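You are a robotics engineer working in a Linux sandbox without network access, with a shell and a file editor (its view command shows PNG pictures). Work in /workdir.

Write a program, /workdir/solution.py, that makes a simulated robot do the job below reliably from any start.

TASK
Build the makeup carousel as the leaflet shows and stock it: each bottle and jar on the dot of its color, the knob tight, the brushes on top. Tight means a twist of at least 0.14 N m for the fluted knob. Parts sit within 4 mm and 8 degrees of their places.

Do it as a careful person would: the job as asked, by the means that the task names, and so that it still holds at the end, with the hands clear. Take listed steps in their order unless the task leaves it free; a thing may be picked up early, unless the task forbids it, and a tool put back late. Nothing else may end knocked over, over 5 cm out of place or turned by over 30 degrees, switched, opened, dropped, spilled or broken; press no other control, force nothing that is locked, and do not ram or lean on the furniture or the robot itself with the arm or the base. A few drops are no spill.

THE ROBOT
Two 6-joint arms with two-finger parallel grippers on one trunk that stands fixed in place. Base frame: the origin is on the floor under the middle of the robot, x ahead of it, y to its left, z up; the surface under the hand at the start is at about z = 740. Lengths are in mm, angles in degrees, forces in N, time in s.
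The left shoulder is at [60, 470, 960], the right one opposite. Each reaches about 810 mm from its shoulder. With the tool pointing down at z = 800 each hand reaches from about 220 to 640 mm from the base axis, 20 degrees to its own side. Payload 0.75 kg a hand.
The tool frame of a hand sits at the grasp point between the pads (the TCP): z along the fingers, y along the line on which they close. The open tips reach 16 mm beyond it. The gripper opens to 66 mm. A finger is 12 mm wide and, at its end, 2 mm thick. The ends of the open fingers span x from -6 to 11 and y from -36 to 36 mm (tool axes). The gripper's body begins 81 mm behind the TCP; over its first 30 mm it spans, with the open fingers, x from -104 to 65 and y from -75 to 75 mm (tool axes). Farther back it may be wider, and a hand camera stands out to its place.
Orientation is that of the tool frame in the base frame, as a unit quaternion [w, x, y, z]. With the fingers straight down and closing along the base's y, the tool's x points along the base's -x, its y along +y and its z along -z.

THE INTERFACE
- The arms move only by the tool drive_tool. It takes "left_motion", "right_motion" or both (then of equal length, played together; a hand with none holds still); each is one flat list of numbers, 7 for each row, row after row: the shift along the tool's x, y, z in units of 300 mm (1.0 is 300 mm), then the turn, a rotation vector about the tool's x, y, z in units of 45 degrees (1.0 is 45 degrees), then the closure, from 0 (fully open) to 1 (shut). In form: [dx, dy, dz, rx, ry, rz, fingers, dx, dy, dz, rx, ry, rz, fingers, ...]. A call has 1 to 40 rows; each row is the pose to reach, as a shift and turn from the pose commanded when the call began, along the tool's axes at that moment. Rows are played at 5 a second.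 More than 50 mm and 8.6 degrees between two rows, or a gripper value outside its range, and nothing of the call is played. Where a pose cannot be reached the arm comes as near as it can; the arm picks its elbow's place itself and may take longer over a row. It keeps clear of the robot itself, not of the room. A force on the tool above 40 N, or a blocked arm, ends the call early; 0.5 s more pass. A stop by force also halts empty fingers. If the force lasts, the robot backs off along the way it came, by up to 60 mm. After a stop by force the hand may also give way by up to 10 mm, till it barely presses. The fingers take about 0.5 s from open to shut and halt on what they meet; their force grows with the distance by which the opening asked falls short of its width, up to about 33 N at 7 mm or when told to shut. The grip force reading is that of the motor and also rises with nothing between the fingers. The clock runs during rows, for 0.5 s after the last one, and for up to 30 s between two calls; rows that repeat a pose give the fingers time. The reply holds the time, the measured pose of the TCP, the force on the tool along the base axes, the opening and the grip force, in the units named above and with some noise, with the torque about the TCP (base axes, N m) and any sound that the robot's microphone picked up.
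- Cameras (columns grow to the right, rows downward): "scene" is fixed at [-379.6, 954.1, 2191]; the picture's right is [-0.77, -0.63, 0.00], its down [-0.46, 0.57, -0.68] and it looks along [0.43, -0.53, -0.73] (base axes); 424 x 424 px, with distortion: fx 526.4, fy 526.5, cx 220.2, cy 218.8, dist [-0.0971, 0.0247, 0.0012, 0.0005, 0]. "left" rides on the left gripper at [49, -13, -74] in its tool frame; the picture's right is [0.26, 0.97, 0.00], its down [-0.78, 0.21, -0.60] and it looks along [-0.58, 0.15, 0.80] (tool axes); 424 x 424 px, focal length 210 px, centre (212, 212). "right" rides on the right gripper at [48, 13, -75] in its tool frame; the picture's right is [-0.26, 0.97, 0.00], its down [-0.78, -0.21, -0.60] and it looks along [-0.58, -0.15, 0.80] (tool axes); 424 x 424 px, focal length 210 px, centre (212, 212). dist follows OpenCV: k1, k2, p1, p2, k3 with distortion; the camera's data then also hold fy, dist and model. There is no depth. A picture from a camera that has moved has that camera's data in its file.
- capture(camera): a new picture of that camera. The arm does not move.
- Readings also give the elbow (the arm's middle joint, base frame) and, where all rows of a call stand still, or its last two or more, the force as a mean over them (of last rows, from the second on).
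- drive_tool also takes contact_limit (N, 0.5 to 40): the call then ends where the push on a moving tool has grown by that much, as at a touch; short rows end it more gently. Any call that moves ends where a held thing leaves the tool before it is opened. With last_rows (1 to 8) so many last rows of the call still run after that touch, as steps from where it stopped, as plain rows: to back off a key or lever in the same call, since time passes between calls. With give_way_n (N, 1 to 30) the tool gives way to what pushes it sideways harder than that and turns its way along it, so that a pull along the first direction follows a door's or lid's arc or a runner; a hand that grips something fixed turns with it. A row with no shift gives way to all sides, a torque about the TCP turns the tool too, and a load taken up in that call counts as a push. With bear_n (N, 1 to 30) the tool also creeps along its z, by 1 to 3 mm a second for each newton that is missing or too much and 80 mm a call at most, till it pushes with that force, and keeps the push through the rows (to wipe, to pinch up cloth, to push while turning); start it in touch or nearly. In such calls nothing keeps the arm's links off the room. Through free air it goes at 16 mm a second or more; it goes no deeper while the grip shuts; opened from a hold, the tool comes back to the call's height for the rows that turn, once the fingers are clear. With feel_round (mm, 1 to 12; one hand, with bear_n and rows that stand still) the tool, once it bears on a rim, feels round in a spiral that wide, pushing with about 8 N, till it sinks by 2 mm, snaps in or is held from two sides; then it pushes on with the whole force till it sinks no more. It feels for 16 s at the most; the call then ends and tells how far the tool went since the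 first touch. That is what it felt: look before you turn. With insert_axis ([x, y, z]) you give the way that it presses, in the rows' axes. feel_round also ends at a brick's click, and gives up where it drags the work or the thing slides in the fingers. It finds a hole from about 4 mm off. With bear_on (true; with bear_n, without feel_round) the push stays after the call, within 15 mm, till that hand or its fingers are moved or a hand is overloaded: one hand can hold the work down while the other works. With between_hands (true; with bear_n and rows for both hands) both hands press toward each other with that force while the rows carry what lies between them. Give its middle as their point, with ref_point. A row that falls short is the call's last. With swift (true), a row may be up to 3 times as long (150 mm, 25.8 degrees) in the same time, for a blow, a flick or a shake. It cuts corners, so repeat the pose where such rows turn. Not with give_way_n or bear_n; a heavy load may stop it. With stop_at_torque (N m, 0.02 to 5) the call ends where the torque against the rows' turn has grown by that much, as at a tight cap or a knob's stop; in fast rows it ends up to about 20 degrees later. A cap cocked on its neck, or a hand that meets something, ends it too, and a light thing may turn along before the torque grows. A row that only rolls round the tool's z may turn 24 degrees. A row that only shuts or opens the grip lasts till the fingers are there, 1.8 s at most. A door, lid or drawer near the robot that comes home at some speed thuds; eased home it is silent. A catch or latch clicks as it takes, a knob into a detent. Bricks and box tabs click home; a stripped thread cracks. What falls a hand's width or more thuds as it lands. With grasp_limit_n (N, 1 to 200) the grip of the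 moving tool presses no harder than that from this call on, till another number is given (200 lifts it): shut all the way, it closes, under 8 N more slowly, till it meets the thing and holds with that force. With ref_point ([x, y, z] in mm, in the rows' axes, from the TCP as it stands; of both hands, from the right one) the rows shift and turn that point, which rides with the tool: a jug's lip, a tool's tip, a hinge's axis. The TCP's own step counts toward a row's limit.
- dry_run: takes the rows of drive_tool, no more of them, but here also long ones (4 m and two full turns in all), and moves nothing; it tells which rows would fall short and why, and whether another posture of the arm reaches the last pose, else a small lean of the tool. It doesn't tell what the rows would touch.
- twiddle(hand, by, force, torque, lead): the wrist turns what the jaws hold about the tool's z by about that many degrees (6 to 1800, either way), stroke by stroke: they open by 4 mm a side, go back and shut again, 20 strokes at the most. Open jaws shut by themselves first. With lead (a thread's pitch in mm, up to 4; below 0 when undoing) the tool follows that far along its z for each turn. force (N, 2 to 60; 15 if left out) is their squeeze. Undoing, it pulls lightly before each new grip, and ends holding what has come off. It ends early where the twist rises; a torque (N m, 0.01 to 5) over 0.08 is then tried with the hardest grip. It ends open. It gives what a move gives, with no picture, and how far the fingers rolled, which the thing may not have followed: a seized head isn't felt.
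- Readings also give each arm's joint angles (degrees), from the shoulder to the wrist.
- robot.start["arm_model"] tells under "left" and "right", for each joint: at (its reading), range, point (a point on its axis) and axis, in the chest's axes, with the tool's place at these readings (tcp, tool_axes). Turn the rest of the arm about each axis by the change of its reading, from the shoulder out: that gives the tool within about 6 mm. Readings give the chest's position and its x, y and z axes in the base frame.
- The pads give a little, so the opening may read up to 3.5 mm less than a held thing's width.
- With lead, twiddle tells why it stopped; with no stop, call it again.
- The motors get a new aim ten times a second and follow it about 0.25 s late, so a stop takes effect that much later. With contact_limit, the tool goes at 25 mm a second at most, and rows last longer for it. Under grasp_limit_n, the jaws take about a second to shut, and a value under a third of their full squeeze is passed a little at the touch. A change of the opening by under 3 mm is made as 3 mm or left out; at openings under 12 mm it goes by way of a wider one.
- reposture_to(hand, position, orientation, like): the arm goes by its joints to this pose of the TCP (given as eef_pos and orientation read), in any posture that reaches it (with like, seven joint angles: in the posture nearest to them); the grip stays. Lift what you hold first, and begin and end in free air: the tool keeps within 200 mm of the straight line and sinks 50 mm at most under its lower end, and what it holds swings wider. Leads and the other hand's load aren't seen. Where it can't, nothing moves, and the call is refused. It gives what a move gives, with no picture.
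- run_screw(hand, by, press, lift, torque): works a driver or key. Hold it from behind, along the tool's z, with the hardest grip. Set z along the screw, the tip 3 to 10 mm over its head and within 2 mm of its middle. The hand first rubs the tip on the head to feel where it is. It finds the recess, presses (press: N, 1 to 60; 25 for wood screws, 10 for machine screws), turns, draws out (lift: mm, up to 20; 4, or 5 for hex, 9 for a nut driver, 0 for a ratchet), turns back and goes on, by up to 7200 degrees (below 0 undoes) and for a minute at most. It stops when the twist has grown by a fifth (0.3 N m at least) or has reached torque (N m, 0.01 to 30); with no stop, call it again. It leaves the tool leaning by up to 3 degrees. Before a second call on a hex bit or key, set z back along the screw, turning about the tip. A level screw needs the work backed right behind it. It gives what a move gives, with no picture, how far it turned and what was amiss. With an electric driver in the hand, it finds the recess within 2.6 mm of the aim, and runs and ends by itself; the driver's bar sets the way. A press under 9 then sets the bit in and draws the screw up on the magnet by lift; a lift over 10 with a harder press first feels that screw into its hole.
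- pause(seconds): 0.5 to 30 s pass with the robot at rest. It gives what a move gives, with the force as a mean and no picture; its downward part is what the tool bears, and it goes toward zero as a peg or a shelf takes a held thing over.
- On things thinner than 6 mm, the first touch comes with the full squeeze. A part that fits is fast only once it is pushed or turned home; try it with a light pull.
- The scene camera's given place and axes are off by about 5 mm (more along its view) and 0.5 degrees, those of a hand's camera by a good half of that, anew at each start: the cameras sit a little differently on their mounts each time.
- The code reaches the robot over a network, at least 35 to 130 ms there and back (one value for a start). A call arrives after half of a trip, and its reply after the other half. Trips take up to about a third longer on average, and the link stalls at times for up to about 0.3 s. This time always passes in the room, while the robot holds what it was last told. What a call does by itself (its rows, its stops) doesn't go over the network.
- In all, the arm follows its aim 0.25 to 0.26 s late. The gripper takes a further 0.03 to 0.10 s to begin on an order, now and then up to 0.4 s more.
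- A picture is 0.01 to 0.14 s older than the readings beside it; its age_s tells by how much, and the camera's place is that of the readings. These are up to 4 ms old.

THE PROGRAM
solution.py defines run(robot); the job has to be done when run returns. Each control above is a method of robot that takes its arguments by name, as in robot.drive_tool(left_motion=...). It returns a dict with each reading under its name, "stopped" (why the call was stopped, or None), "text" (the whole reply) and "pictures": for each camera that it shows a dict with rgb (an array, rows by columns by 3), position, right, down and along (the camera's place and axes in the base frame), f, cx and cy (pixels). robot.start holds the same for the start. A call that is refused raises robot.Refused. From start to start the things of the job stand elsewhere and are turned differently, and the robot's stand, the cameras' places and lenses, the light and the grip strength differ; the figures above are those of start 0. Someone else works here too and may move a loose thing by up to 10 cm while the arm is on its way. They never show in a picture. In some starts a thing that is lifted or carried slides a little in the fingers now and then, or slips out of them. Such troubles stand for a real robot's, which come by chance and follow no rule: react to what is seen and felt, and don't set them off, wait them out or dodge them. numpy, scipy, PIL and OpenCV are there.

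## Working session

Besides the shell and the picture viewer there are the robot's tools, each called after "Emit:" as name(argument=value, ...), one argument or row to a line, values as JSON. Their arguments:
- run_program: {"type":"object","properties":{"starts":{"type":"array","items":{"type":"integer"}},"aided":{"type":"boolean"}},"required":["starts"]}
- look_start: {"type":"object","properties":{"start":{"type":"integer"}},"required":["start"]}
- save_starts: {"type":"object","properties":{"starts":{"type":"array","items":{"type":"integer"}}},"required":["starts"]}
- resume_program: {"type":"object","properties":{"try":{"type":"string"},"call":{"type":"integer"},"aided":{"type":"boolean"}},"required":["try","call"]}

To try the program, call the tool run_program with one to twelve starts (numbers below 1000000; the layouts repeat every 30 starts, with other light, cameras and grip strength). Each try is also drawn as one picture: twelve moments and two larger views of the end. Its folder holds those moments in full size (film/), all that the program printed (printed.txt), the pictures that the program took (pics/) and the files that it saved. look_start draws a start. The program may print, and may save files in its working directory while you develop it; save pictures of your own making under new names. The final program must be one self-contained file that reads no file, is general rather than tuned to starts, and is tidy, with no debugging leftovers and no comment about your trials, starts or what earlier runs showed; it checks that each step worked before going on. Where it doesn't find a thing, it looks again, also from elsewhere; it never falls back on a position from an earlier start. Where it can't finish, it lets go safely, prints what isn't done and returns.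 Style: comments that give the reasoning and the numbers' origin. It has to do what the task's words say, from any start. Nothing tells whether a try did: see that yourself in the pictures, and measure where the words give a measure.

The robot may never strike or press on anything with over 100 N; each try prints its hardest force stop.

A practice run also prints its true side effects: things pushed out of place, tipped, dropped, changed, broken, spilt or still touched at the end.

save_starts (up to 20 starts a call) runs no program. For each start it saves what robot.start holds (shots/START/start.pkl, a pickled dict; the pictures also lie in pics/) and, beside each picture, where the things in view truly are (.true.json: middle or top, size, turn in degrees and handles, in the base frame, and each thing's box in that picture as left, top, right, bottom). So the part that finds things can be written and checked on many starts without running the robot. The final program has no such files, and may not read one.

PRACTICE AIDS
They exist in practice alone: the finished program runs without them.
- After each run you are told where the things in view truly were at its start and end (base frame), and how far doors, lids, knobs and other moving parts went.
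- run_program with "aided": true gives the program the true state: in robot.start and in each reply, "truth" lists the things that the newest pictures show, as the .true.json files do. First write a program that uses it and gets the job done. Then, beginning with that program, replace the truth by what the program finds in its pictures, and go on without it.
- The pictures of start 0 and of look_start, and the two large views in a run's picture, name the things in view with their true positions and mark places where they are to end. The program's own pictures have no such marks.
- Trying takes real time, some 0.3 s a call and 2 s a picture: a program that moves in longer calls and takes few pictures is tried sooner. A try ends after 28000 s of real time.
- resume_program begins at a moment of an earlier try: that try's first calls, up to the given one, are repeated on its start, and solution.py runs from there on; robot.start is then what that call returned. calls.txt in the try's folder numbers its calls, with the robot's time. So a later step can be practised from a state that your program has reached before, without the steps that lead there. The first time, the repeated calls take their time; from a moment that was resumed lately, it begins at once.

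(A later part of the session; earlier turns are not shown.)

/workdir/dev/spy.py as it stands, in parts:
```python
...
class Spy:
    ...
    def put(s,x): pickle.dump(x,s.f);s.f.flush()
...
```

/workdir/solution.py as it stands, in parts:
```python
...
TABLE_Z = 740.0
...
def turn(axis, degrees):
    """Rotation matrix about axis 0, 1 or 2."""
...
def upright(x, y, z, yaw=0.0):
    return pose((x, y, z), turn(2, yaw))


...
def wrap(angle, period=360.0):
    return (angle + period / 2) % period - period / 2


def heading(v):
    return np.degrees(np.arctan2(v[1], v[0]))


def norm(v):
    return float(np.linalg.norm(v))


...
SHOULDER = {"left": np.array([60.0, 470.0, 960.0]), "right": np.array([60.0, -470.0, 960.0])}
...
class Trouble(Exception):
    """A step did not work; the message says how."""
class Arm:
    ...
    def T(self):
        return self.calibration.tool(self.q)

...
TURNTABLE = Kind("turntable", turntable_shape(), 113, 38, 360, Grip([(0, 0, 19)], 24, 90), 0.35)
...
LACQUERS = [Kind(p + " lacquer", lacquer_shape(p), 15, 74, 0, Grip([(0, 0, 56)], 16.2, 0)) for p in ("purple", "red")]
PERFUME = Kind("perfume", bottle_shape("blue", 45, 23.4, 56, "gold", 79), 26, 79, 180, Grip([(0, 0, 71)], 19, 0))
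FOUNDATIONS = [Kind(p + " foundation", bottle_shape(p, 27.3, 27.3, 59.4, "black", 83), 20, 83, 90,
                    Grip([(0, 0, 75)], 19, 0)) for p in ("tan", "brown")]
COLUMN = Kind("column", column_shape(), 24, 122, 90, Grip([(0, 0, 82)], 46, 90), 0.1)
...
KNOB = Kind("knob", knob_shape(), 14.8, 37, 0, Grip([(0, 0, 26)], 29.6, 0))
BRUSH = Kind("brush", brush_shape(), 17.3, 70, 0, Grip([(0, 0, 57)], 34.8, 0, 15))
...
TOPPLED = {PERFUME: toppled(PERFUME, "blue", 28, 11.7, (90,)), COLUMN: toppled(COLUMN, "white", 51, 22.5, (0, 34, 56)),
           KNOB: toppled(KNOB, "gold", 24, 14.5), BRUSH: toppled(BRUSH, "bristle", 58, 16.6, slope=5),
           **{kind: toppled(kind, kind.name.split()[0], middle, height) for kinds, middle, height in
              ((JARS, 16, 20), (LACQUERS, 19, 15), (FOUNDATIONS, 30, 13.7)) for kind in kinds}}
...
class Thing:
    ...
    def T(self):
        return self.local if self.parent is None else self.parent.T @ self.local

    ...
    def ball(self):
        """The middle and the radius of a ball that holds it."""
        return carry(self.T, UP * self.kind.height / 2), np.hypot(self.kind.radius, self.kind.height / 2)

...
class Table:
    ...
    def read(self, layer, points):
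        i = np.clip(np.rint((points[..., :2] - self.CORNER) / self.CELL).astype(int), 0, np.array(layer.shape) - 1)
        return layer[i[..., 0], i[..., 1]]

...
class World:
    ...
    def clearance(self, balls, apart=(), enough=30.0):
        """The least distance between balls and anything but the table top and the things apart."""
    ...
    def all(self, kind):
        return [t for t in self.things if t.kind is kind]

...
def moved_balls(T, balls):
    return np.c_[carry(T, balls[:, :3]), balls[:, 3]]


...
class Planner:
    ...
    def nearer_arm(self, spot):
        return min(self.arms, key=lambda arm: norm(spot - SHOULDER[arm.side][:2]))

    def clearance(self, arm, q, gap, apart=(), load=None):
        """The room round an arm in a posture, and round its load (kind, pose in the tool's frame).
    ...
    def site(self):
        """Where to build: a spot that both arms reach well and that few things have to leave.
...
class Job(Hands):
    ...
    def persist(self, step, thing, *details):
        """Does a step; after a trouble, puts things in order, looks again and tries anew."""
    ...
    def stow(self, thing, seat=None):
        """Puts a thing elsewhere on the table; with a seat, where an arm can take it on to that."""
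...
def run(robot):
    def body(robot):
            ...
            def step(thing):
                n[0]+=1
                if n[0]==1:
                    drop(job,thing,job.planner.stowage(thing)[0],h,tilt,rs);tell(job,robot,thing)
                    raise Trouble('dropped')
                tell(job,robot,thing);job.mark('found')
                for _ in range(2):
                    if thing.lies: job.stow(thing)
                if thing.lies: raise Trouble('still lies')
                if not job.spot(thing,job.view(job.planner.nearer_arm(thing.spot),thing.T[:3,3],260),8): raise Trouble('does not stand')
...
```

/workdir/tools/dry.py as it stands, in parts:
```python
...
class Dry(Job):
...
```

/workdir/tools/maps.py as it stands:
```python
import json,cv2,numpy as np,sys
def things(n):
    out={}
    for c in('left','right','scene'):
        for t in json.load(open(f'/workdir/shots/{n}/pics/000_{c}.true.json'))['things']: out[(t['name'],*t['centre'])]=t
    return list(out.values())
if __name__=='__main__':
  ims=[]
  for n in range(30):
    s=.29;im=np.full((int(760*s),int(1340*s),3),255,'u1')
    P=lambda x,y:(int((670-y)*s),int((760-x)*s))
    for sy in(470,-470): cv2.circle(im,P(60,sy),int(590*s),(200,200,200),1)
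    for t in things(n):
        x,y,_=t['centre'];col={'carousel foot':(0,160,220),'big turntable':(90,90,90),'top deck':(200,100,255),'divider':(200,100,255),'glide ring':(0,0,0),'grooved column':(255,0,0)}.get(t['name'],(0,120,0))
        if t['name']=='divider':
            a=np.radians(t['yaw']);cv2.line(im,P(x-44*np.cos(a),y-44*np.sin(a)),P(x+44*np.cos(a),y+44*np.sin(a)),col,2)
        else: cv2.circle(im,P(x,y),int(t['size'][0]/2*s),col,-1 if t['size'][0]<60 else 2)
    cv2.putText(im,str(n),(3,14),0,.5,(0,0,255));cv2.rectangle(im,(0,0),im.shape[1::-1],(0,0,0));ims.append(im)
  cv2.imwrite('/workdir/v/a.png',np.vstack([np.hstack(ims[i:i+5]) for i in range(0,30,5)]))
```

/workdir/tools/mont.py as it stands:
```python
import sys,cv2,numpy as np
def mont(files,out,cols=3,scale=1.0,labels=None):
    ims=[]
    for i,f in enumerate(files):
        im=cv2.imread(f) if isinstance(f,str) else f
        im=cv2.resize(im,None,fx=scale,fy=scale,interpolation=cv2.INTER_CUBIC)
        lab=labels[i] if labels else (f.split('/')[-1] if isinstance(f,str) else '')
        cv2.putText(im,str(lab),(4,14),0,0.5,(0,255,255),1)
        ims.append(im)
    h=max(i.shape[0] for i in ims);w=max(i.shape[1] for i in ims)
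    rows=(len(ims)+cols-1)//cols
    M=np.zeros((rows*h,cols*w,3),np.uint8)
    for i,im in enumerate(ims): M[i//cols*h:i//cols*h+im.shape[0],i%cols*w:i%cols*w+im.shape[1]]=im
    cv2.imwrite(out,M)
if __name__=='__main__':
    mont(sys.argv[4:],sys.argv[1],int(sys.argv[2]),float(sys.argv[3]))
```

```bash
cd /workdir && for s in 12 21 28; do echo "=== $s"; grep -E "TEST|TRUTH|RESULT|SAY|stow|MARK found" runs/037_start$s/log.txt | cut -c1-230; done; cat tools/lib.py; cat tools/cut.py
```

```text
=== 12
50 TEST column 68 22
65 TRUTH [('grooved column', [274.0, -31.0, 762.0], 49.0, 90)] MODEL [262.    49.25 934.51] 22
65 SAY Try 1 with the column: dropped.
74 TRUTH [('grooved column', [274.0, -31.0, 762.0], 49.0, 90)] MODEL [280.38 -39.57 762.5 ] 90
74 MARK found1 209 39 248
74 stow column right 1.1 [265.  50.] 50
79 SAY Try 2 with the column: the column is not where it was.
91 TRUTH [('grooved column', [274.0, -31.0, 762.0], 49.0, 90)] MODEL [281.65 -40.4  762.5 ] 90
91 MARK found2 265 57 248
91 stow column right 2.4 [265.  50.] 75
117 RESULT ok column 3
118 TRUTH [('grooved column', [268.0, 50.0, 801.0], -104.0, 0)] MODEL [266.08  48.81 801.  ] 0
118 TEST yellow jar 43 55
133 SAY Try 1 with the yellow jar: the yellow jar slipped out of the fingers.
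141 TRUTH [('balm jar', [340.0, -200.0, 760.0], -35.0, 0), ('balm jar', [341.0, -400.0, 760.0], -80.0, 0)] MODEL [ 335.29 -400.6   760.  ] 0
141 MARK found3 352 59 248
143 RESULT ok yellow jar 2
144 TRUTH [('balm jar', [340.0, -200.0, 760.0], -35.0, 0), ('balm jar', [341.0, -400.0, 760.0], -80.0, 0)] MODEL [ 334.92 -400.27  760.  ] 0
144 TEST brush 42 23
161 TRUTH [] MODEL [240.86 183.83 881.03] 23
161 SAY Try 1 with the brush: dropped.
170 TRUTH [] MODEL [248.42 218.53 754.6 ] 85
170 MARK found4 393 63 248
170 stow brush left 0.0 [280. 275.] 0
186 SAY Try 2 with the brush: there is no way to move the brush.
191 TRUTH [] MODEL [248.38 218.42 754.6 ] 85
191 MARK found5 426 65 248
191 stow brush left 3.3 [265. 170.] 60
217 RESULT ok brush 3
218 TRUTH [] MODEL [264.74 170.17 775.  ] 0
218 TEST perfume 101 20
235 TRUTH [('perfume bottle', [391.0, -370.0, 752.0], -179.0, 90)] MODEL [ 411.33 -480.15  946.31] 20
235 SAY Try 1 with the perfume: dropped.
244 TRUTH [('perfume bottle', [391.0, -370.0, 752.0], -179.0, 90)] MODEL [ 369.79 -386.69  751.7 ] 90
244 MARK found6 515 69 248
244 stow tan foundation right 0.0 [ 475. -490.] 0
264 SAY Try 2 with the perfume: there is no way to move the perfume.
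272 TRUTH [('perfume bottle', [391.0, -370.0, 752.0], -179.0, 90)] MODEL [ 378.69 -386.65  751.7 ] 90
272 MARK found7 557 70 248
272 stow yellow jar right 0.3 [ 340. -475.] 0
288 SAY Try 3 with the perfume: there is no way to move the perfume.
296 TRUTH [('perfume bottle', [391.0, -370.0, 752.0], -179.0, 90)] MODEL [ 385.24 -370.03  751.7 ] 90
296 MARK found8 603 77 248
296 stow perfume right 2.2 [ 415. -385.] 75
318 RESULT ok perfume 4
319 TRUTH [('perfume bottle', [422.0, -382.0, 779.0], 2.0, 0)] MODEL [ 415.9  -382.54  779.5 ] 0
319 TEST knob 71 41
337 TRUTH [] MODEL [ 453.2  -242.53  897.52] 40
337 SAY Try 1 with the knob: dropped.
349 TRUTH [] MODEL [ 491.52 -184.62  758.5 ] 0
349 MARK found9 688 84 248
351 RESULT ok knob 2
352 TRUTH [] MODEL [ 491.8  -182.13  758.5 ] 0
352 TEST divider 24 20
371 TRUTH [('divider', [578.0, -319.0, 794.0], 28.0, 0), ('divider', [591.0, -344.0, 794.0], -152.0, 0), ('divider', [604.0, -369.0, 794.0], 28.0, 0), ('divider', [617.0, -393.0, 794.0], -152.0, 0)] MODEL [ 572.49 -322.05  794.  ]
379 TEST divider 116 20
395 TRUTH [('divider', [578.0, -319.0, 794.0], 28.0, 0), ('divider', [589.0, -340.0, 794.0], -152.0, 6), ('divider', [596.0, -356.0, 802.0], 28.0, 18), ('divider', [617.0, -393.0, 794.0], -152.0, 0)] MODEL [ 598.8  -371.77  794.  
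=== 21
50 TEST column 86 16
65 TRUTH [('grooved column', [376.0, 427.0, 762.0], -30.0, 90)] MODEL [309.63 339.32 951.69] 16
65 SAY Try 1 with the column: dropped.
76 TRUTH [('grooved column', [376.0, 427.0, 762.0], -30.0, 90)] MODEL [374.7  429.52 762.5 ] 90
76 MARK found1 234 42 249
76 stow column left 0.6 [325. 290.] 60
99 RESULT ok column 2
100 TRUTH [('grooved column', [325.0, 286.0, 801.0], -150.0, 0)] MODEL [324.37 288.07 801.  ] 0
100 TEST knob 100 44
115 TRUTH [] MODEL [464.33 130.61 921.68] 44
115 SAY Try 1 with the knob: dropped.
124 TRUTH [] MODEL [343.22 -31.76 754.5 ] 90
124 MARK found2 316 46 249
124 stow knob left 0.7 [310.  20.] 50
147 RESULT ok knob 2
148 TRUTH [] MODEL [309.21  17.52 758.5 ] 0
148 TEST perfume 51 28
166 TRUTH [('perfume bottle', [387.0, -89.0, 763.0], 76.0, 90)] MODEL [388.34 -78.95 892.64] 27
166 SAY Try 1 with the perfume: dropped.
225 SAY Try 2 with the perfume: the perfume is not to be found.
281 SAY Try 3 with the perfume: the perfume is not to be found.
337 SAY Try 4 with the perfume: the perfume is not to be found.
394 SAY Try 5 with the perfume: the perfume is not to be found.
450 SAY Try 6 with the perfume: the perfume is not to be found.
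507 SAY Try 7 with the perfume: the perfume is not to be found.
508 RESULT failed perfume the perfume would not go into its place
509 TRUTH [('perfume bottle', [387.0, -89.0, 763.0], 76.0, 90)] MODEL [399.63 -89.4  751.7 ] 90
509 TEST tan foundation 44 17
524 TRUTH [('foundation bottle', [340.0, -290.0, 754.0], -136.0, 90), ('foundation bottle', [433.0, -380.0, 781.0], -3.0, 0)] MODEL [ 393.48 -237.35  888.07] 17
524 SAY Try 1 with the tan foundation: dropped.
533 TRUTH [('foundation bottle', [340.0, -290.0, 754.0], -136.0, 90), ('foundation bottle', [433.0, -380.0, 781.0], -3.0, 0)] MODEL [ 344.69 -287.06  753.7 ] 90
533 MARK found3 1096 166 249
533 stow tan foundation right 3.3 [ 415. -175.] 75
557 RESULT ok tan foundation 2
558 TRUTH [('foundation bottle', [413.0, -178.0, 781.0], 135.0, 0), ('foundation bottle', [433.0, -380.0, 781.0], -3.0, 0)] MODEL [ 417.54 -174.92  781.5 ] 0
558 TEST yellow jar 75 41
572 TRUTH [('balm jar', [326.0, -207.0, 760.0], -131.0, 0)] MODEL [ 328.93 -236.53  899.21] 41
572 SAY Try 1 with the yellow jar: dropped.
582 TRUTH [('balm jar', [326.0, -207.0, 760.0], -131.0, 0)] MODEL [ 329.71 -204.64  760.  ] 0
582 MARK found4 1184 171 249
585 RESULT ok yellow jar 2
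586 TRUTH [('balm jar', [326.0, -207.0, 760.0], -131.0, 0)] MODEL [ 329.85 -204.88  760.  ] 0
586 TEST divider 43 20
601 TRUTH [('divider', [542.0, -231.0, 794.0], 31.0, 6), ('divider', [557.0, -255.0, 794.0], -149.0, 6), ('divider', [574.0, -283.0, 794.0], 31.0, 0), ('divider', [588.0, -308.0, 794.0], -149.0, 0)] MODEL [ 564.22 -255.34  794.  ]
609 TEST divider 51 20
625 TRUTH [('divider', [542.0, -232.0, 794.0], 31.0, 6), ('divider', [557.0, -255.0, 794.0], -149.0, 6), ('divider', [573.0, -284.0, 794.0], 31.0, 0), ('divider', [588.0, -308.0, 794.0], -149.0, 0)] MODEL [ 594.52 -302.51  794.  ]
=== 28
50 TEST column 87 17
63 TRUTH [('grooved column', [266.0, 229.0, 22.0], 104.0, 90)] MODEL [304.58 211.31 950.9 ] 16
63 SAY Try 1 with the column: dropped.
123 SAY Try 2 with the column: the column is not to be found.
130 TRUTH [] MODEL [712.04 393.6  762.5 ] 90
130 MARK found1 345 62 249
130 stow turntable left 0.0 [505. 395.] 0
147 SAY Try 3 with the column: there is no way to move the column.
157 TRUTH [] MODEL [729.18 243.32 762.5 ] 90
157 MARK found2 437 89 249
157 stow brush left 0.1 [355. 260.] 10
176 SAY Try 4 with the column: there is no way to move the column.
233 SAY Try 5 with the column: the column is not to be found.
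    try: job.persist(step,thing);job.log('RESULT ok',thing.name,n[0])
import sys,pickle,glob,time,json
sys.path.insert(0,'/workdir/tools')
from mont import mont
exec(compile(''.join(open(f).read() for f in sorted(glob.glob('/workdir/src/*.py'))),'/workdir/v/all.py','exec'))
open('/workdir/v/all.py','w').write(''.join(open(f).read() for f in sorted(glob.glob('/workdir/src/*.py'))))
np.set_printoptions(linewidth=200,suppress=True,precision=2)
def draw(p,items,size=620,box=None,gamma=.8):
    px=np.vstack([p.outline(m[s],T)[0] for sh,T in items for m,s in [p.visible(sh,T)]]+[np.zeros((0,2))])
    if box is None: c=(px.min(0)+px.max(0))/2;r=(px.max(0)-px.min(0)).max()/2+8
    else: c=np.array(box[:2],float);r=box[2]
    z=size/2/r;M=np.array([[z,0,size/2-z*c[0]],[0,z,size/2-z*c[1]]])
    im=cv2.warpAffine((255*(np.asarray(p.data['rgb'])[...,::-1]/255)**gamma).astype('u1'),M,(size,size),flags=cv2.INTER_CUBIC)
    for q in px: cv2.circle(im,tuple(np.rint((q*z+M[:,2])*16).astype(int)),14,(0,0,255),-1,cv2.LINE_AA,4)
    return im
def survey_pictures(L):
    cal={s:Calibration(s) for s in SHOULDER};P=[];S0=[]
    for side in cal:
        S=[s for s in L["shots"] if s[0]==side];d=dict(S[0][3]["pictures"][side]);d["rgb"]=np.mean([s[3]["pictures"][side]["rgb"] for s in S],0)
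        f=Picture(d,None,None).fit(fingers_shape(S[0][2]),inverse(camera_mount(side)),firmness(Calibration.SPREAD[12:]),reaches=(24,16,10,6,4,3,2,1.5,1.5))
        S0.append(Sighting(cal[side],S[0][1],None,f))
    adjust(S0,{})
    for side,q,gap,r in L["shots"]:
        p=Picture(r["pictures"][side],cal[side],q);p.cover_fingers(gap);P.append(p)
    return cal,P,S0
def load(run):
    f=open(f'/workdir/runs/{run}/log.pkl','rb');x=pickle.load(f);n=int(run.split('start')[1])
    if isinstance(x,dict): return dict(x,n=n)
    L=dict(log=[x],states={},base=0,n=n)
    while 1:
        try: x=pickle.load(f)
        except Exception: return L
        L['states'].update(x) if isinstance(x,dict) else L['log'].append(x)
def truth(L):
    out={}
    for n,kw,r in L['log']:
        for t in r.get('truth') or []: out[(t['name'],*t['centre'])]=t
    return list(out.values())
exec(open('/workdir/dev/spy.py').read())
def state(run,key): return load_state(load(run)['states'][key][1],None)
def shots(run,h=None):
    """{call number: Picture} with the calibration of the run's last state"""
    L=load(run);h=h or load_state(list(L['states'].values())[-1][1],None);cal={a.side:a.calibration for a in h.arms};out={};last=L['log'][0][2]
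    for i,(n,kw,r) in enumerate(L['log']):
        if n=='capture' and kw['camera']!='scene':
            s=kw['camera'];p=Picture(r['pictures'][s],cal[s],read_joints(s,last));p.gap=last[s+'_finger_gap'];p.cover_fingers(p.gap);out[i+L['base']]=p
        elif 'time' in r and 'left_eef_pos' in r: last=r
    return out
def bgr(p): return np.asarray(p.data['rgb'])[...,::-1].astype('u1').copy()
import sys;sys.path.insert(0,'/workdir/tools')
from lib import *
L=load(sys.argv[1]);ims=[]
caps=[i for i,(n,kw,r) in enumerate(L['log']) if n=='capture']
for a in sys.argv[2:]:
    i=max(c for c in caps if c<=int(a));n,kw,r=L['log'][i]
    im=(255*(np.asarray(r['pictures'][kw['camera']]['rgb'])[...,::-1]/255)**.8).astype('u1').copy();cv2.putText(im,str(i),(5,20),0,.7,(0,0,255),2);ims.append(im)
cv2.imwrite('/workdir/v/a.png',np.vstack([np.hstack((ims+[ims[0]*0]*6)[k:k+3]) for k in range(0,len(ims),3)]))
```

```bash
cd /workdir && cat tools/dry.py; cat tools/ed.py; cat tools/rs.py; ls v | head -80; cat tools/lg.sh; du -sh runs; df -h /workdir | tail -1
```

```text
"""whole job, planning only, on the true layouts"""
from t10 import *
import traceback,os
class Robot:
    Refused=KeyError
class DryArm(Arm):
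    def __init__(s,side):
        s.side=side;s.skew=None;s.mate=None;s.calibration=Calibration(side);s.held=None;s.gap=66;s.q=solve_joints(side,rest_pose(side));s.closure=0;s.aim=s.q;s.bias=np.zeros(6)
        s.reply=collections.defaultdict(int);s.width=4
    def track(s,readings,free=True):
        for q in readings:
            assert np.isfinite(q).all()
            if q[2]<8 or q[1]>69.8 or abs(q[5])>173 or q[4]>124 or q[4]<6 or abs(q[3])>130: s.job.warn.add('limit %s %s'%(s.job.now,q.round()//10*10))
        if np.abs(np.diff([s.q]+list(readings),axis=0)).max()>25: s.job.warn.add('jump '+s.job.now)
        s.q=readings[-1];s.job.rows+=len(readings)
    def open_to(s,gap): s.closure=1-min(gap,OPEN)/OPEN;s.gap=gap if gap else s.width-1
    def shut(s,f=0): s.open_to(0)
    def relax(s): pass
    def roll(s,a): return 0
    def look(s): return None
    def take_aim(s): pass
class Dry(Job):
    def __init__(s,n):
        h=load_state(open('/workdir/v/sv%d.pkl'%n,'rb').read(),None);s.world=h.world;s.arms=[DryArm('left'),DryArm('right')]
        for a,b in zip(s.arms,h.arms): a.calibration=b.calibration;a.calibration.values[1]+=float(os.environ.get("SH",0));a.q=a.reading_for(rest_pose(a.side))
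        s.planner=Planner(s.world,s.arms);s.tight=False;s.out=[];s.warn=set();s.rows=0;s.now=''
        for a in s.arms: a.job=s
        s.arms[0].mate,s.arms[1].mate=s.arms[::-1]
    def survey(s,a): pass
    def seen(s): raise
    def gauge(s,arm,t):
        for a in(50,-50): s.view(arm,t.T[:3,3],220,a)
        return []
    def mark(s,k): pass
    def log(s,*a):
        if a[0] in('plan','stow'): s.out.append('%s%s:%s%.0f'%('>'*(a[0]=='stow'),a[1].split()[-1][:3],a[2][0],a[3]))
    def spot(s,*a): return True
    def see_held(s,*a): return 0
    def realign(s,*a): pass
    def post(s,arm,seat):
        T=s.planner.lookout(arm.mate,arm,seat)
        if T is None: s.warn.add('no lookout');return
        cam=(T@camera_mount('left'))[:3,3]-carry(seat.T,(0,0,100));s.out.append('[%d %.2f]'%(norm(cam),abs(unit(cam)@seat.T[:3,1])));s.travel(arm.mate,T)
    def pick(s,thing,plan): s.now=thing.name;plan.arm.width=thing.kind.grip.width;super().pick(thing,plan)
    def release(s,arm,*a): super().release(arm,*a);arm.width=4
    def see_pressing(s,*a): return np.zeros(6),0
    def lower(s,arm,seat): arm.line(s.at(arm,seat,0));return 0
    def check_seated(s,*a): pass
    def knob_height(s,*a): return 0
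    def stroke(s,*a): return True
World.dot_colours=lambda s,p:[np.array(PAINTS[k]) for k in 'yellow teal purple red blue tan brown'.split()[::1]]
if __name__=='__main__':
    for n in map(int,sys.argv[1:]):
        t0=time.time();j=Dry(n);err=''
        try: j.build()
        except Trouble as e: err='TROUBLE %s %s %s'%(j.now,e,[f.name for f in traceback.extract_tb(e.__traceback__)][2:])
        except Exception: err=traceback.format_exc()[-600:]
        f=j.world.one(FOOT).spot;print(n,[round(norm(f-SHOULDER[s][:2])) for s in SHOULDER],*j.out,j.rows,round(time.time()-t0),sorted(j.warn)[:3] or '',err,flush=True)
def edit(p,*pairs):
    p='/workdir/'+p;s=open(p).read()
    for a,b in pairs:
        assert a in s,(p,a)
        s=s.replace(a,b)
    open(p,'w').write(s)
def between(p,a,b,new):
    p='/workdir/'+p;s=open(p).read();i=s.index(a);j=s.index(b,i+1) if b else len(s);open(p,'w').write(s[:i]+new+s[j:])
"""replays the survey of a logged run offline; caches the Job"""
from lib import *
import os
RUNS={int(r.split('start')[1]):r for r in ['025_start3','024_start7','027_start5']+[os.path.basename(p) for p in sorted(glob.glob('/workdir/runs/02[89]*')+glob.glob('/workdir/runs/030*'))]}
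class Replay:
    Refused=KeyError
    def __init__(s,L): s.log=L['log'];s.start=s.log[0][2];s.i=0
    def capture(s,camera):
        s.i=next(i for i in range(s.i+1,len(s.log)) if s.log[i][0]=='capture');return s.log[s.i][2]
    def drive_tool(s,**kw):
        nxt=next((i for i in range(s.i+1,len(s.log)) if s.log[i][0]=='capture'),len(s.log))
        side='left' if 'left_motion' in kw else 'right'
        ok=[i for i in range(s.i+1,nxt) if side+'_motion' in s.log[i][1]]
        return s.log[ok[-1]][2] if ok else s.log[max(i for i in range(s.i+1) if s.log[i][0]!='capture')][2]
Eyes.log=lambda s,*a:None
Eyes.mark=lambda s,*a:None
def replay(run):
    L=load(run);h=Job(Replay(L));P=[];tour=h.tour
    h.tour=lambda arm,a=0:(P.extend(tour(arm)),P[-9:])[1]
    try: h.survey(0);err=''
    except Trouble as e: err=str(e)
    del h.tour
    return h,P,L,err
NAMES={'foot':'carousel foot','ring':'glide ring','turntable':'big turntable','deck':'top deck','column':'grooved column','perfume':'perfume bottle','jar':'balm jar','lacquer':'nail lacquer','foundation':'foundation bottle','brush':'kabuki brush','divider':'divider'}
def compare(h,L):
    tr=[]
    for n,kw,r in L['log'][:49]: tr+=r.get('truth') or []
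    A=[];B=[];N=[];un=[]
    for t in h.world.things:
        c=[x for x in tr if x['name']==NAMES.get(t.name.split()[-1])]
        if c:
            b=min(c,key=lambda x:norm(x['centre'][:2]-t.spot))
            if norm(b['centre'][:2]-t.spot)<30: A.append(t.spot);B.append(b['centre'][:2]);N.append((t,b));continue
        if t.kind not in(EMPTY_RACK,KNOB): un.append((t.name,t.spot.round()))
    A=np.array(A);B=np.array(B);a=A-A.mean(0);b=B-B.mean(0);th=np.degrees(np.arctan2((a[:,0]*b[:,1]-a[:,1]*b[:,0]).sum(),(a*b).sum()));res=np.linalg.norm(a@turn(2,th)[:2,:2].T-b,axis=1)
    yaw=[(t.name,round(wrap(yaw_of(t.T)+th-b['yaw'],min(t.kind.period,90)))) for t,b in N if t.kind.period]
    return 'shift',(B-A).mean(0),round(th,1),'max',res.max().round(1),N[res.argmax()][0].name,'yaw',[y for y in yaw if abs(y[1])>2],un
if __name__=='__main__':
    for n in map(int,sys.argv[1:]):
        t0=time.time();h,P,L,err=replay(RUNS.get(n) or os.path.basename(glob.glob('/workdir/runs/*_start%d'%n)[-1]));print(n,err,*compare(h,L),round(time.time()-t0),flush=True)
        if not err: open('/workdir/v/sv%d.pkl'%n,'wb').write(save_state(h,h.arms[0].robot))
a.png
all.py
b.png
c1.pkl
d0.txt
d1.py
d1.txt
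d2.py
d3.py
d4.py
d5.py
d6.py
d7.py
d8.py
dryA.txt
dryB.txt
e1.py
e2.py
e3.py
e4.py
e5.py
e6.py
e7.py
o1
o1.txt
o2
o2.txt
p1.py
p2.py
p3.py
p4.py
probe.pkl
rec_031_start0.pkl
rec_031_start12.pkl
rec_031_start2.pkl
rec_031_start24.pkl
rec_031_start26.pkl
rec_031_start4.pkl
rec_031_start8.pkl
reg.pkl
rs0.txt
rs1.txt
rs_a.txt
rs_b.txt
sight.pkl
src_031
src_032
src_033
src_034
src_pre_k
sv0.pkl
sv1.pkl
sv10.pkl
sv11.pkl
sv12.pkl
sv13.pkl
sv14.pkl
sv15.pkl
sv16.pkl
sv17.pkl
sv18.pkl
sv19.pkl
sv2.pkl
sv20.pkl
sv21.pkl
sv22.pkl
sv23.pkl
sv24.pkl
sv25.pkl
sv26.pkl
sv27.pkl
sv28.pkl
sv29.pkl
sv3.pkl
sv4.pkl
sv5.pkl
sv6.pkl
sv7.pkl
sv8.pkl
sv9.pkl
#!/bin/bash
# run from to [exclude]
awk -v a=$2 -v b=$3 '$1>=a && $1<=b' /workdir/runs/$1/log.txt | grep -v -E "${4:-XXXX}" | sed -E 's/ +/ /g; s/\[ /[/g; s/([0-9]\.[0-9])[0-9]( |\])/\1\2/g; s/-0\. /0 /g; s/ 0\. / 0 /g' | cut -c1-110
7.8G	runs
/dev/vda        252G  9.8G   72G  12% /
```

```bash
cd /workdir && cp -r src v/src_037 && cat > tools/build.py <<'EOF'
import sys,glob,re
src=''.join(open(f).read() for f in sorted(glob.glob('/workdir/src/*.py')))
if len(sys.argv)==1:
    src=re.sub(r'(?m)^ *self\.(log|mark|seen)\(.*\)\n','',src)
for f in sys.argv[1:]: src+='\n\n'+open('/workdir/dev/spy.py').read()+'\n\n'+open(f'/workdir/dev/{f}.py').read()
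open('/workdir/solution.py','w').write(src);compile(src,'solution.py','exec');print(len(src.splitlines()),'lines')
EOF
python3 tools/build.py; grep -nE "\.log\(|\.mark\(|\.seen\(" solution.py; awk 'length>120' solution.py | wc -l; cat tools/t10.py | head -20
cat > tools/lie.py <<'EOF'
"""planning only: how often a toppled thing can be stood up"""
from dry import *
def rests(kind):
    t=TOPPLED[kind];t=t if isinstance(t,list) else [t]
    return [r for p,rs in t for r in rs]
def trial(n,seed):
    j=Dry(n);w=j.world;rs=np.random.RandomState(n*100+seed)
    for t in w.things: t.tried=[]
    kinds=[*LACQUERS,*FOUNDATIONS,PERFUME,COLUMN,BRUSH,BRUSH,KNOB];kind=kinds[rs.randint(len(kinds))]
    th=w.all(kind);th=th[rs.randint(len(th))];at=th.spot.copy()
    spot,_=j.planner.site();j.planner.keep_clear=[(spot,TURNTABLE.radius+25)]
    for _ in range(200):
        a=rs.uniform(0,360);r=rests(kind);d=rs.uniform(25,90)
        th.put(upright(*(at+turn(2,a+rs.normal()*20)[:2,0]*d),TABLE_Z,a)@r[rs.randint(len(r))])
        b=moved_balls(th.T,kind.balls)
        if w.clearance(b,[th])>1 and b[:,0].min()>185: break
    j.seen=lambda:None;said=[];globals()['print']=0
    import builtins;pr=builtins.print;builtins.print=lambda *a:said.append(a[0][a[0].index(':')+2:][:40])
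    desc=(n,seed,kind.name,th.ball[0][:2].round(),round(wrap(heading(th.T[:2,2])-heading(th.spot-SHOULDER[j.planner.nearer_arm(th.spot).side][:2]))),round(norm(th.spot-SHOULDER[j.planner.nearer_arm(th.spot).side][:2])))
    def step(t):
        for _ in range(2):
            if t.lies: j.stow(t)
        if t.lies: raise Trouble('still lies')
    j.find_again=lambda t:True
    try: j.persist(step,th);ok=True
    except Trouble: ok=False
    builtins.print=pr;del globals()['print']
    return ok,desc,j.out,sorted(set(said)),sorted(j.warn)[:2]
if __name__=='__main__':
    good=tot=0
    for n in range(int(sys.argv[1]),30,2):
        for seed in range(int(sys.argv[2])):
            t0=time.time();ok,desc,out,said,warn=trial(n,seed);good+=ok;tot+=1
            if not ok or warn: print(ok,*desc,*out[:4],said,warn,round(time.time()-t0),flush=True)
    print(good,'of',tot)
EOF
cd tools; (timeout 550 python3 lie.py 0 3 > ../v/l0.txt 2>&1 &  timeout 550 python3 lie.py 1 3 > ../v/l1.txt 2>&1; wait); cat ../v/l0.txt ../v/l1.txt | cut -c1-220
```

```text
2494 lines
500:    logs = np.log(np.asarray(rgb, np.float32) + 4)
1120:                score[i] += share * np.log(np.maximum(alike, 0.01))
7
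from lib import *
import maps
class FakeArm(Arm):
    def __init__(s,side):
        s.side=side;s.calibration=Calibration(side);s.held=None;s.gap=66;s.q=solve_joints(side,rest_pose(side))
class FakeTable(Table):
    def __init__(s,near):
        c=np.moveaxis(np.mgrid[:170,:340],0,-1)*5.+s.CORNER;s.bare=np.minimum(c[...,0]-near,c[...,1]+640);s.open=c[...,1]+660
def fake(n):
    w=World();by=collections.defaultdict(list)
    for t in maps.things(n): by[t['name']].append(upright(*t['centre'][:2],740,t['yaw']))
    for name,kinds in {'carousel foot':[FOOT],'glide ring':[RING],'big turntable':[TURNTABLE],'top deck':[DECK],'grooved column':[COLUMN],'perfume bottle':[PERFUME],'balm jar':JARS[::-1],'nail lacquer':LACQUERS[::-1],'foundation bottle':FOUNDATIONS,'kabuki brush':[BRUSH]*4}.items():
        w.things+=[Thing(k,T) for k,T in zip(kinds,by[name])]
    w.things.append(Thing(RACK,upright(*np.mean([T[:2,3] for T in by['divider']],0),740,yaw_of(by['divider'][0]))));w.unpack_rack()
    w.table=FakeTable(min(t.spot[0]-t.kind.radius for t in w.things)-35);arms=[FakeArm('left'),FakeArm('right')];return w,arms,Planner(w,arms)
if __name__=='__main__':
  for n in range(30):
    w,arms,pl=fake(n);t0=time.time();spot,discs,bl=pl.site();f=w.one(FOOT);o=[]
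    for t in bl:
        for seat in pl.parking(t,discs,arms[1:] if t.spot[1]<50 else arms[:1]):
False 2 1 purple lacquer [ 306. -397.] 175 293 >lac:r0 >lac:r2 >lac:r5 >lac:r8 ['no free way for the right arm.'] [] 5
False 4 0 brown foundation [601. -92.] -49 632 >dec:r0 >lac:r0 >lac:r0 >lac:r0 ['there is no way to move the brown founda'] [] 7
False 6 2 knob [572.  29.] 83 674 >dec:r0 >jar:r0 >jar:r0 >jar:r0 ['there is no way to move the knob.'] [] 11
False 8 0 brown foundation [ 538. -341.] -82 487 >jar:r0 >jar:r0 >jar:r0 >jar:r0 ['there is no way to move the brown founda'] [] 14
False 10 0 brown foundation [ 305. -151.] 24 364 >per:r0 >per:r0 >per:r0 >per:r0 ['there is no way to move the brown founda'] [] 9
False 10 1 brown foundation [ 232. -194.] 104 333 >per:r0 >per:r0 >per:r0 >per:r0 ['there is no way to move the brown founda'] [] 14
False 10 2 brush [246. 406.] -176 231 >tur:l0 >tur:l0 >tur:l0 >tur:l0 ['there is no way to move the brush.'] [] 4
False 12 0 brown foundation [406. -26.] 81 554 >lac:r0 >dec:r0 >jar:r0 >jar:r0 ['there is no way to move the brown founda'] [] 10
False 12 2 tan foundation [ 495. -430.] -25 399 >per:r0 >per:r0 >per:r0 >per:r0 ['there is no way to move the tan foundati'] [] 9
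False 14 0 column [375. 508.] 165 376 >bru:l0 >tur:l0 >bru:l0 >bru:l0 ['there is no way to move the column.'] [] 8
False 16 0 perfume [ 431. -445.] -84 366 >per:r0 >per:r0 >per:r1 >per:r2 ['no free way for the right arm.', 'still lies.'] [] 25
False 16 1 brown foundation [ 514. -102.] -30 548 >jar:r0 >rin:r0 >lac:r0 >dec:r1 ['there is no way to move the brown founda'] [] 6
False 18 1 perfume [ 660. -253.] 54 614 >dec:r0 >lac:r0 >lac:r0 >lac:r0 ['there is no way to move the perfume.'] [] 7
False 20 1 purple lacquer [ 481. -167.] -7 482 >lac:r1 >lac:r3 >lac:r6 >lac:r9 ['no free way for the right arm.'] [] 15
False 22 1 red lacquer [ 560. -164.] -134 611 >lac:r0 >lac:r0 >lac:r1 >lac:r3 ['no free way for the right arm.'] [] 10
False 24 0 brush [245. 155.] -58 346 >col:l0 >jar:l0 >jar:l1 >jar:l1 ['there is no way to move the brush.'] [] 22
False 24 2 purple lacquer [ 533. -291.] 108 516 >dec:r0 >dec:r0 >dec:r0 >dec:r0 ['there is no way to move the purple lacqu'] [] 72
False 26 0 perfume [ 454. -125.] -113 538 >dec:r0 >rin:r0 >fou:r0 >fou:r0 ['there is no way to move the perfume.'] [] 16
False 28 1 knob [ 469. -242.] -134 481 >kno:r0 >kno:r0 >kno:r0 >kno:r0 ['still lies.'] [] 28
26 of 45
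False 1 0 knob [221.  30.] -50 456 >bru:l0 >lac:l0 >lac:l0 >lac:l0 ['there is no way to move the knob.'] [] 14
False 1 2 purple lacquer [ 221. -207.] 92 307 >per:r0 >fou:r0 >fou:r0 >jar:r0 ['there is no way to move the purple lacqu'] [] 15
False 3 2 brown foundation [ 409. -251.] -101 418 >lac:r0 >jar:r0 >lac:r0 >lac:r0 ['there is no way to move the brown founda'] [] 14
False 5 0 brush [223. 468.] 89 159 >bru:l0 >bru:l0 >bru:l0 >bru:l0 ['there is no way to move the brush.'] [] 11
False 9 2 tan foundation [ 454. -361.] 27 372 >jar:r1 >jar:r0 >jar:r0 >jar:r0 ['there is no way to move the tan foundati'] [] 10
False 11 2 red lacquer [ 348. -160.] 170 460 >lac:r0 >lac:r0 >lac:r0 >lac:r0 ['no free way for the right arm.'] [] 33
False 13 1 perfume [ 452. -171.] -41 463 >per:r0 >per:r0 >per:r0 >per:r0 ['no free way for the right arm.'] [] 33
False 13 2 red lacquer [249.  18.] -28 457 >fou:l0 >kno:l0 >kno:l0 >kno:l0 ['there is no way to move the red lacquer.'] [] 10
False 15 1 brown foundation [ 486. -382.] -50 407 >lac:r0 >jar:r0 >fou:r0 >fou:r0 ['there is no way to move the brown founda'] [] 12
False 17 0 column [211. 253.] 151 316 >kno:l0 >fou:l0 >fou:l0 >fou:l0 ['there is no way to move the column.'] [] 9
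False 21 0 brown foundation [ 477. -361.] -30 394 >lac:r0 >lac:r0 >lac:r0 >lac:r0 ['there is no way to move the brown founda'] [] 9
False 25 0 perfume [ 227. -404.] -170 219 >kno:r0 >kno:r0 >kno:r0 >kno:r0 ['there is no way to move the perfume.'] [] 6
False 29 2 knob [ 249. -436.] 159 209 >kno:r2 >kno:r0 >kno:r0 >kno:r0 ['still lies.'] [] 19
32 of 45
```

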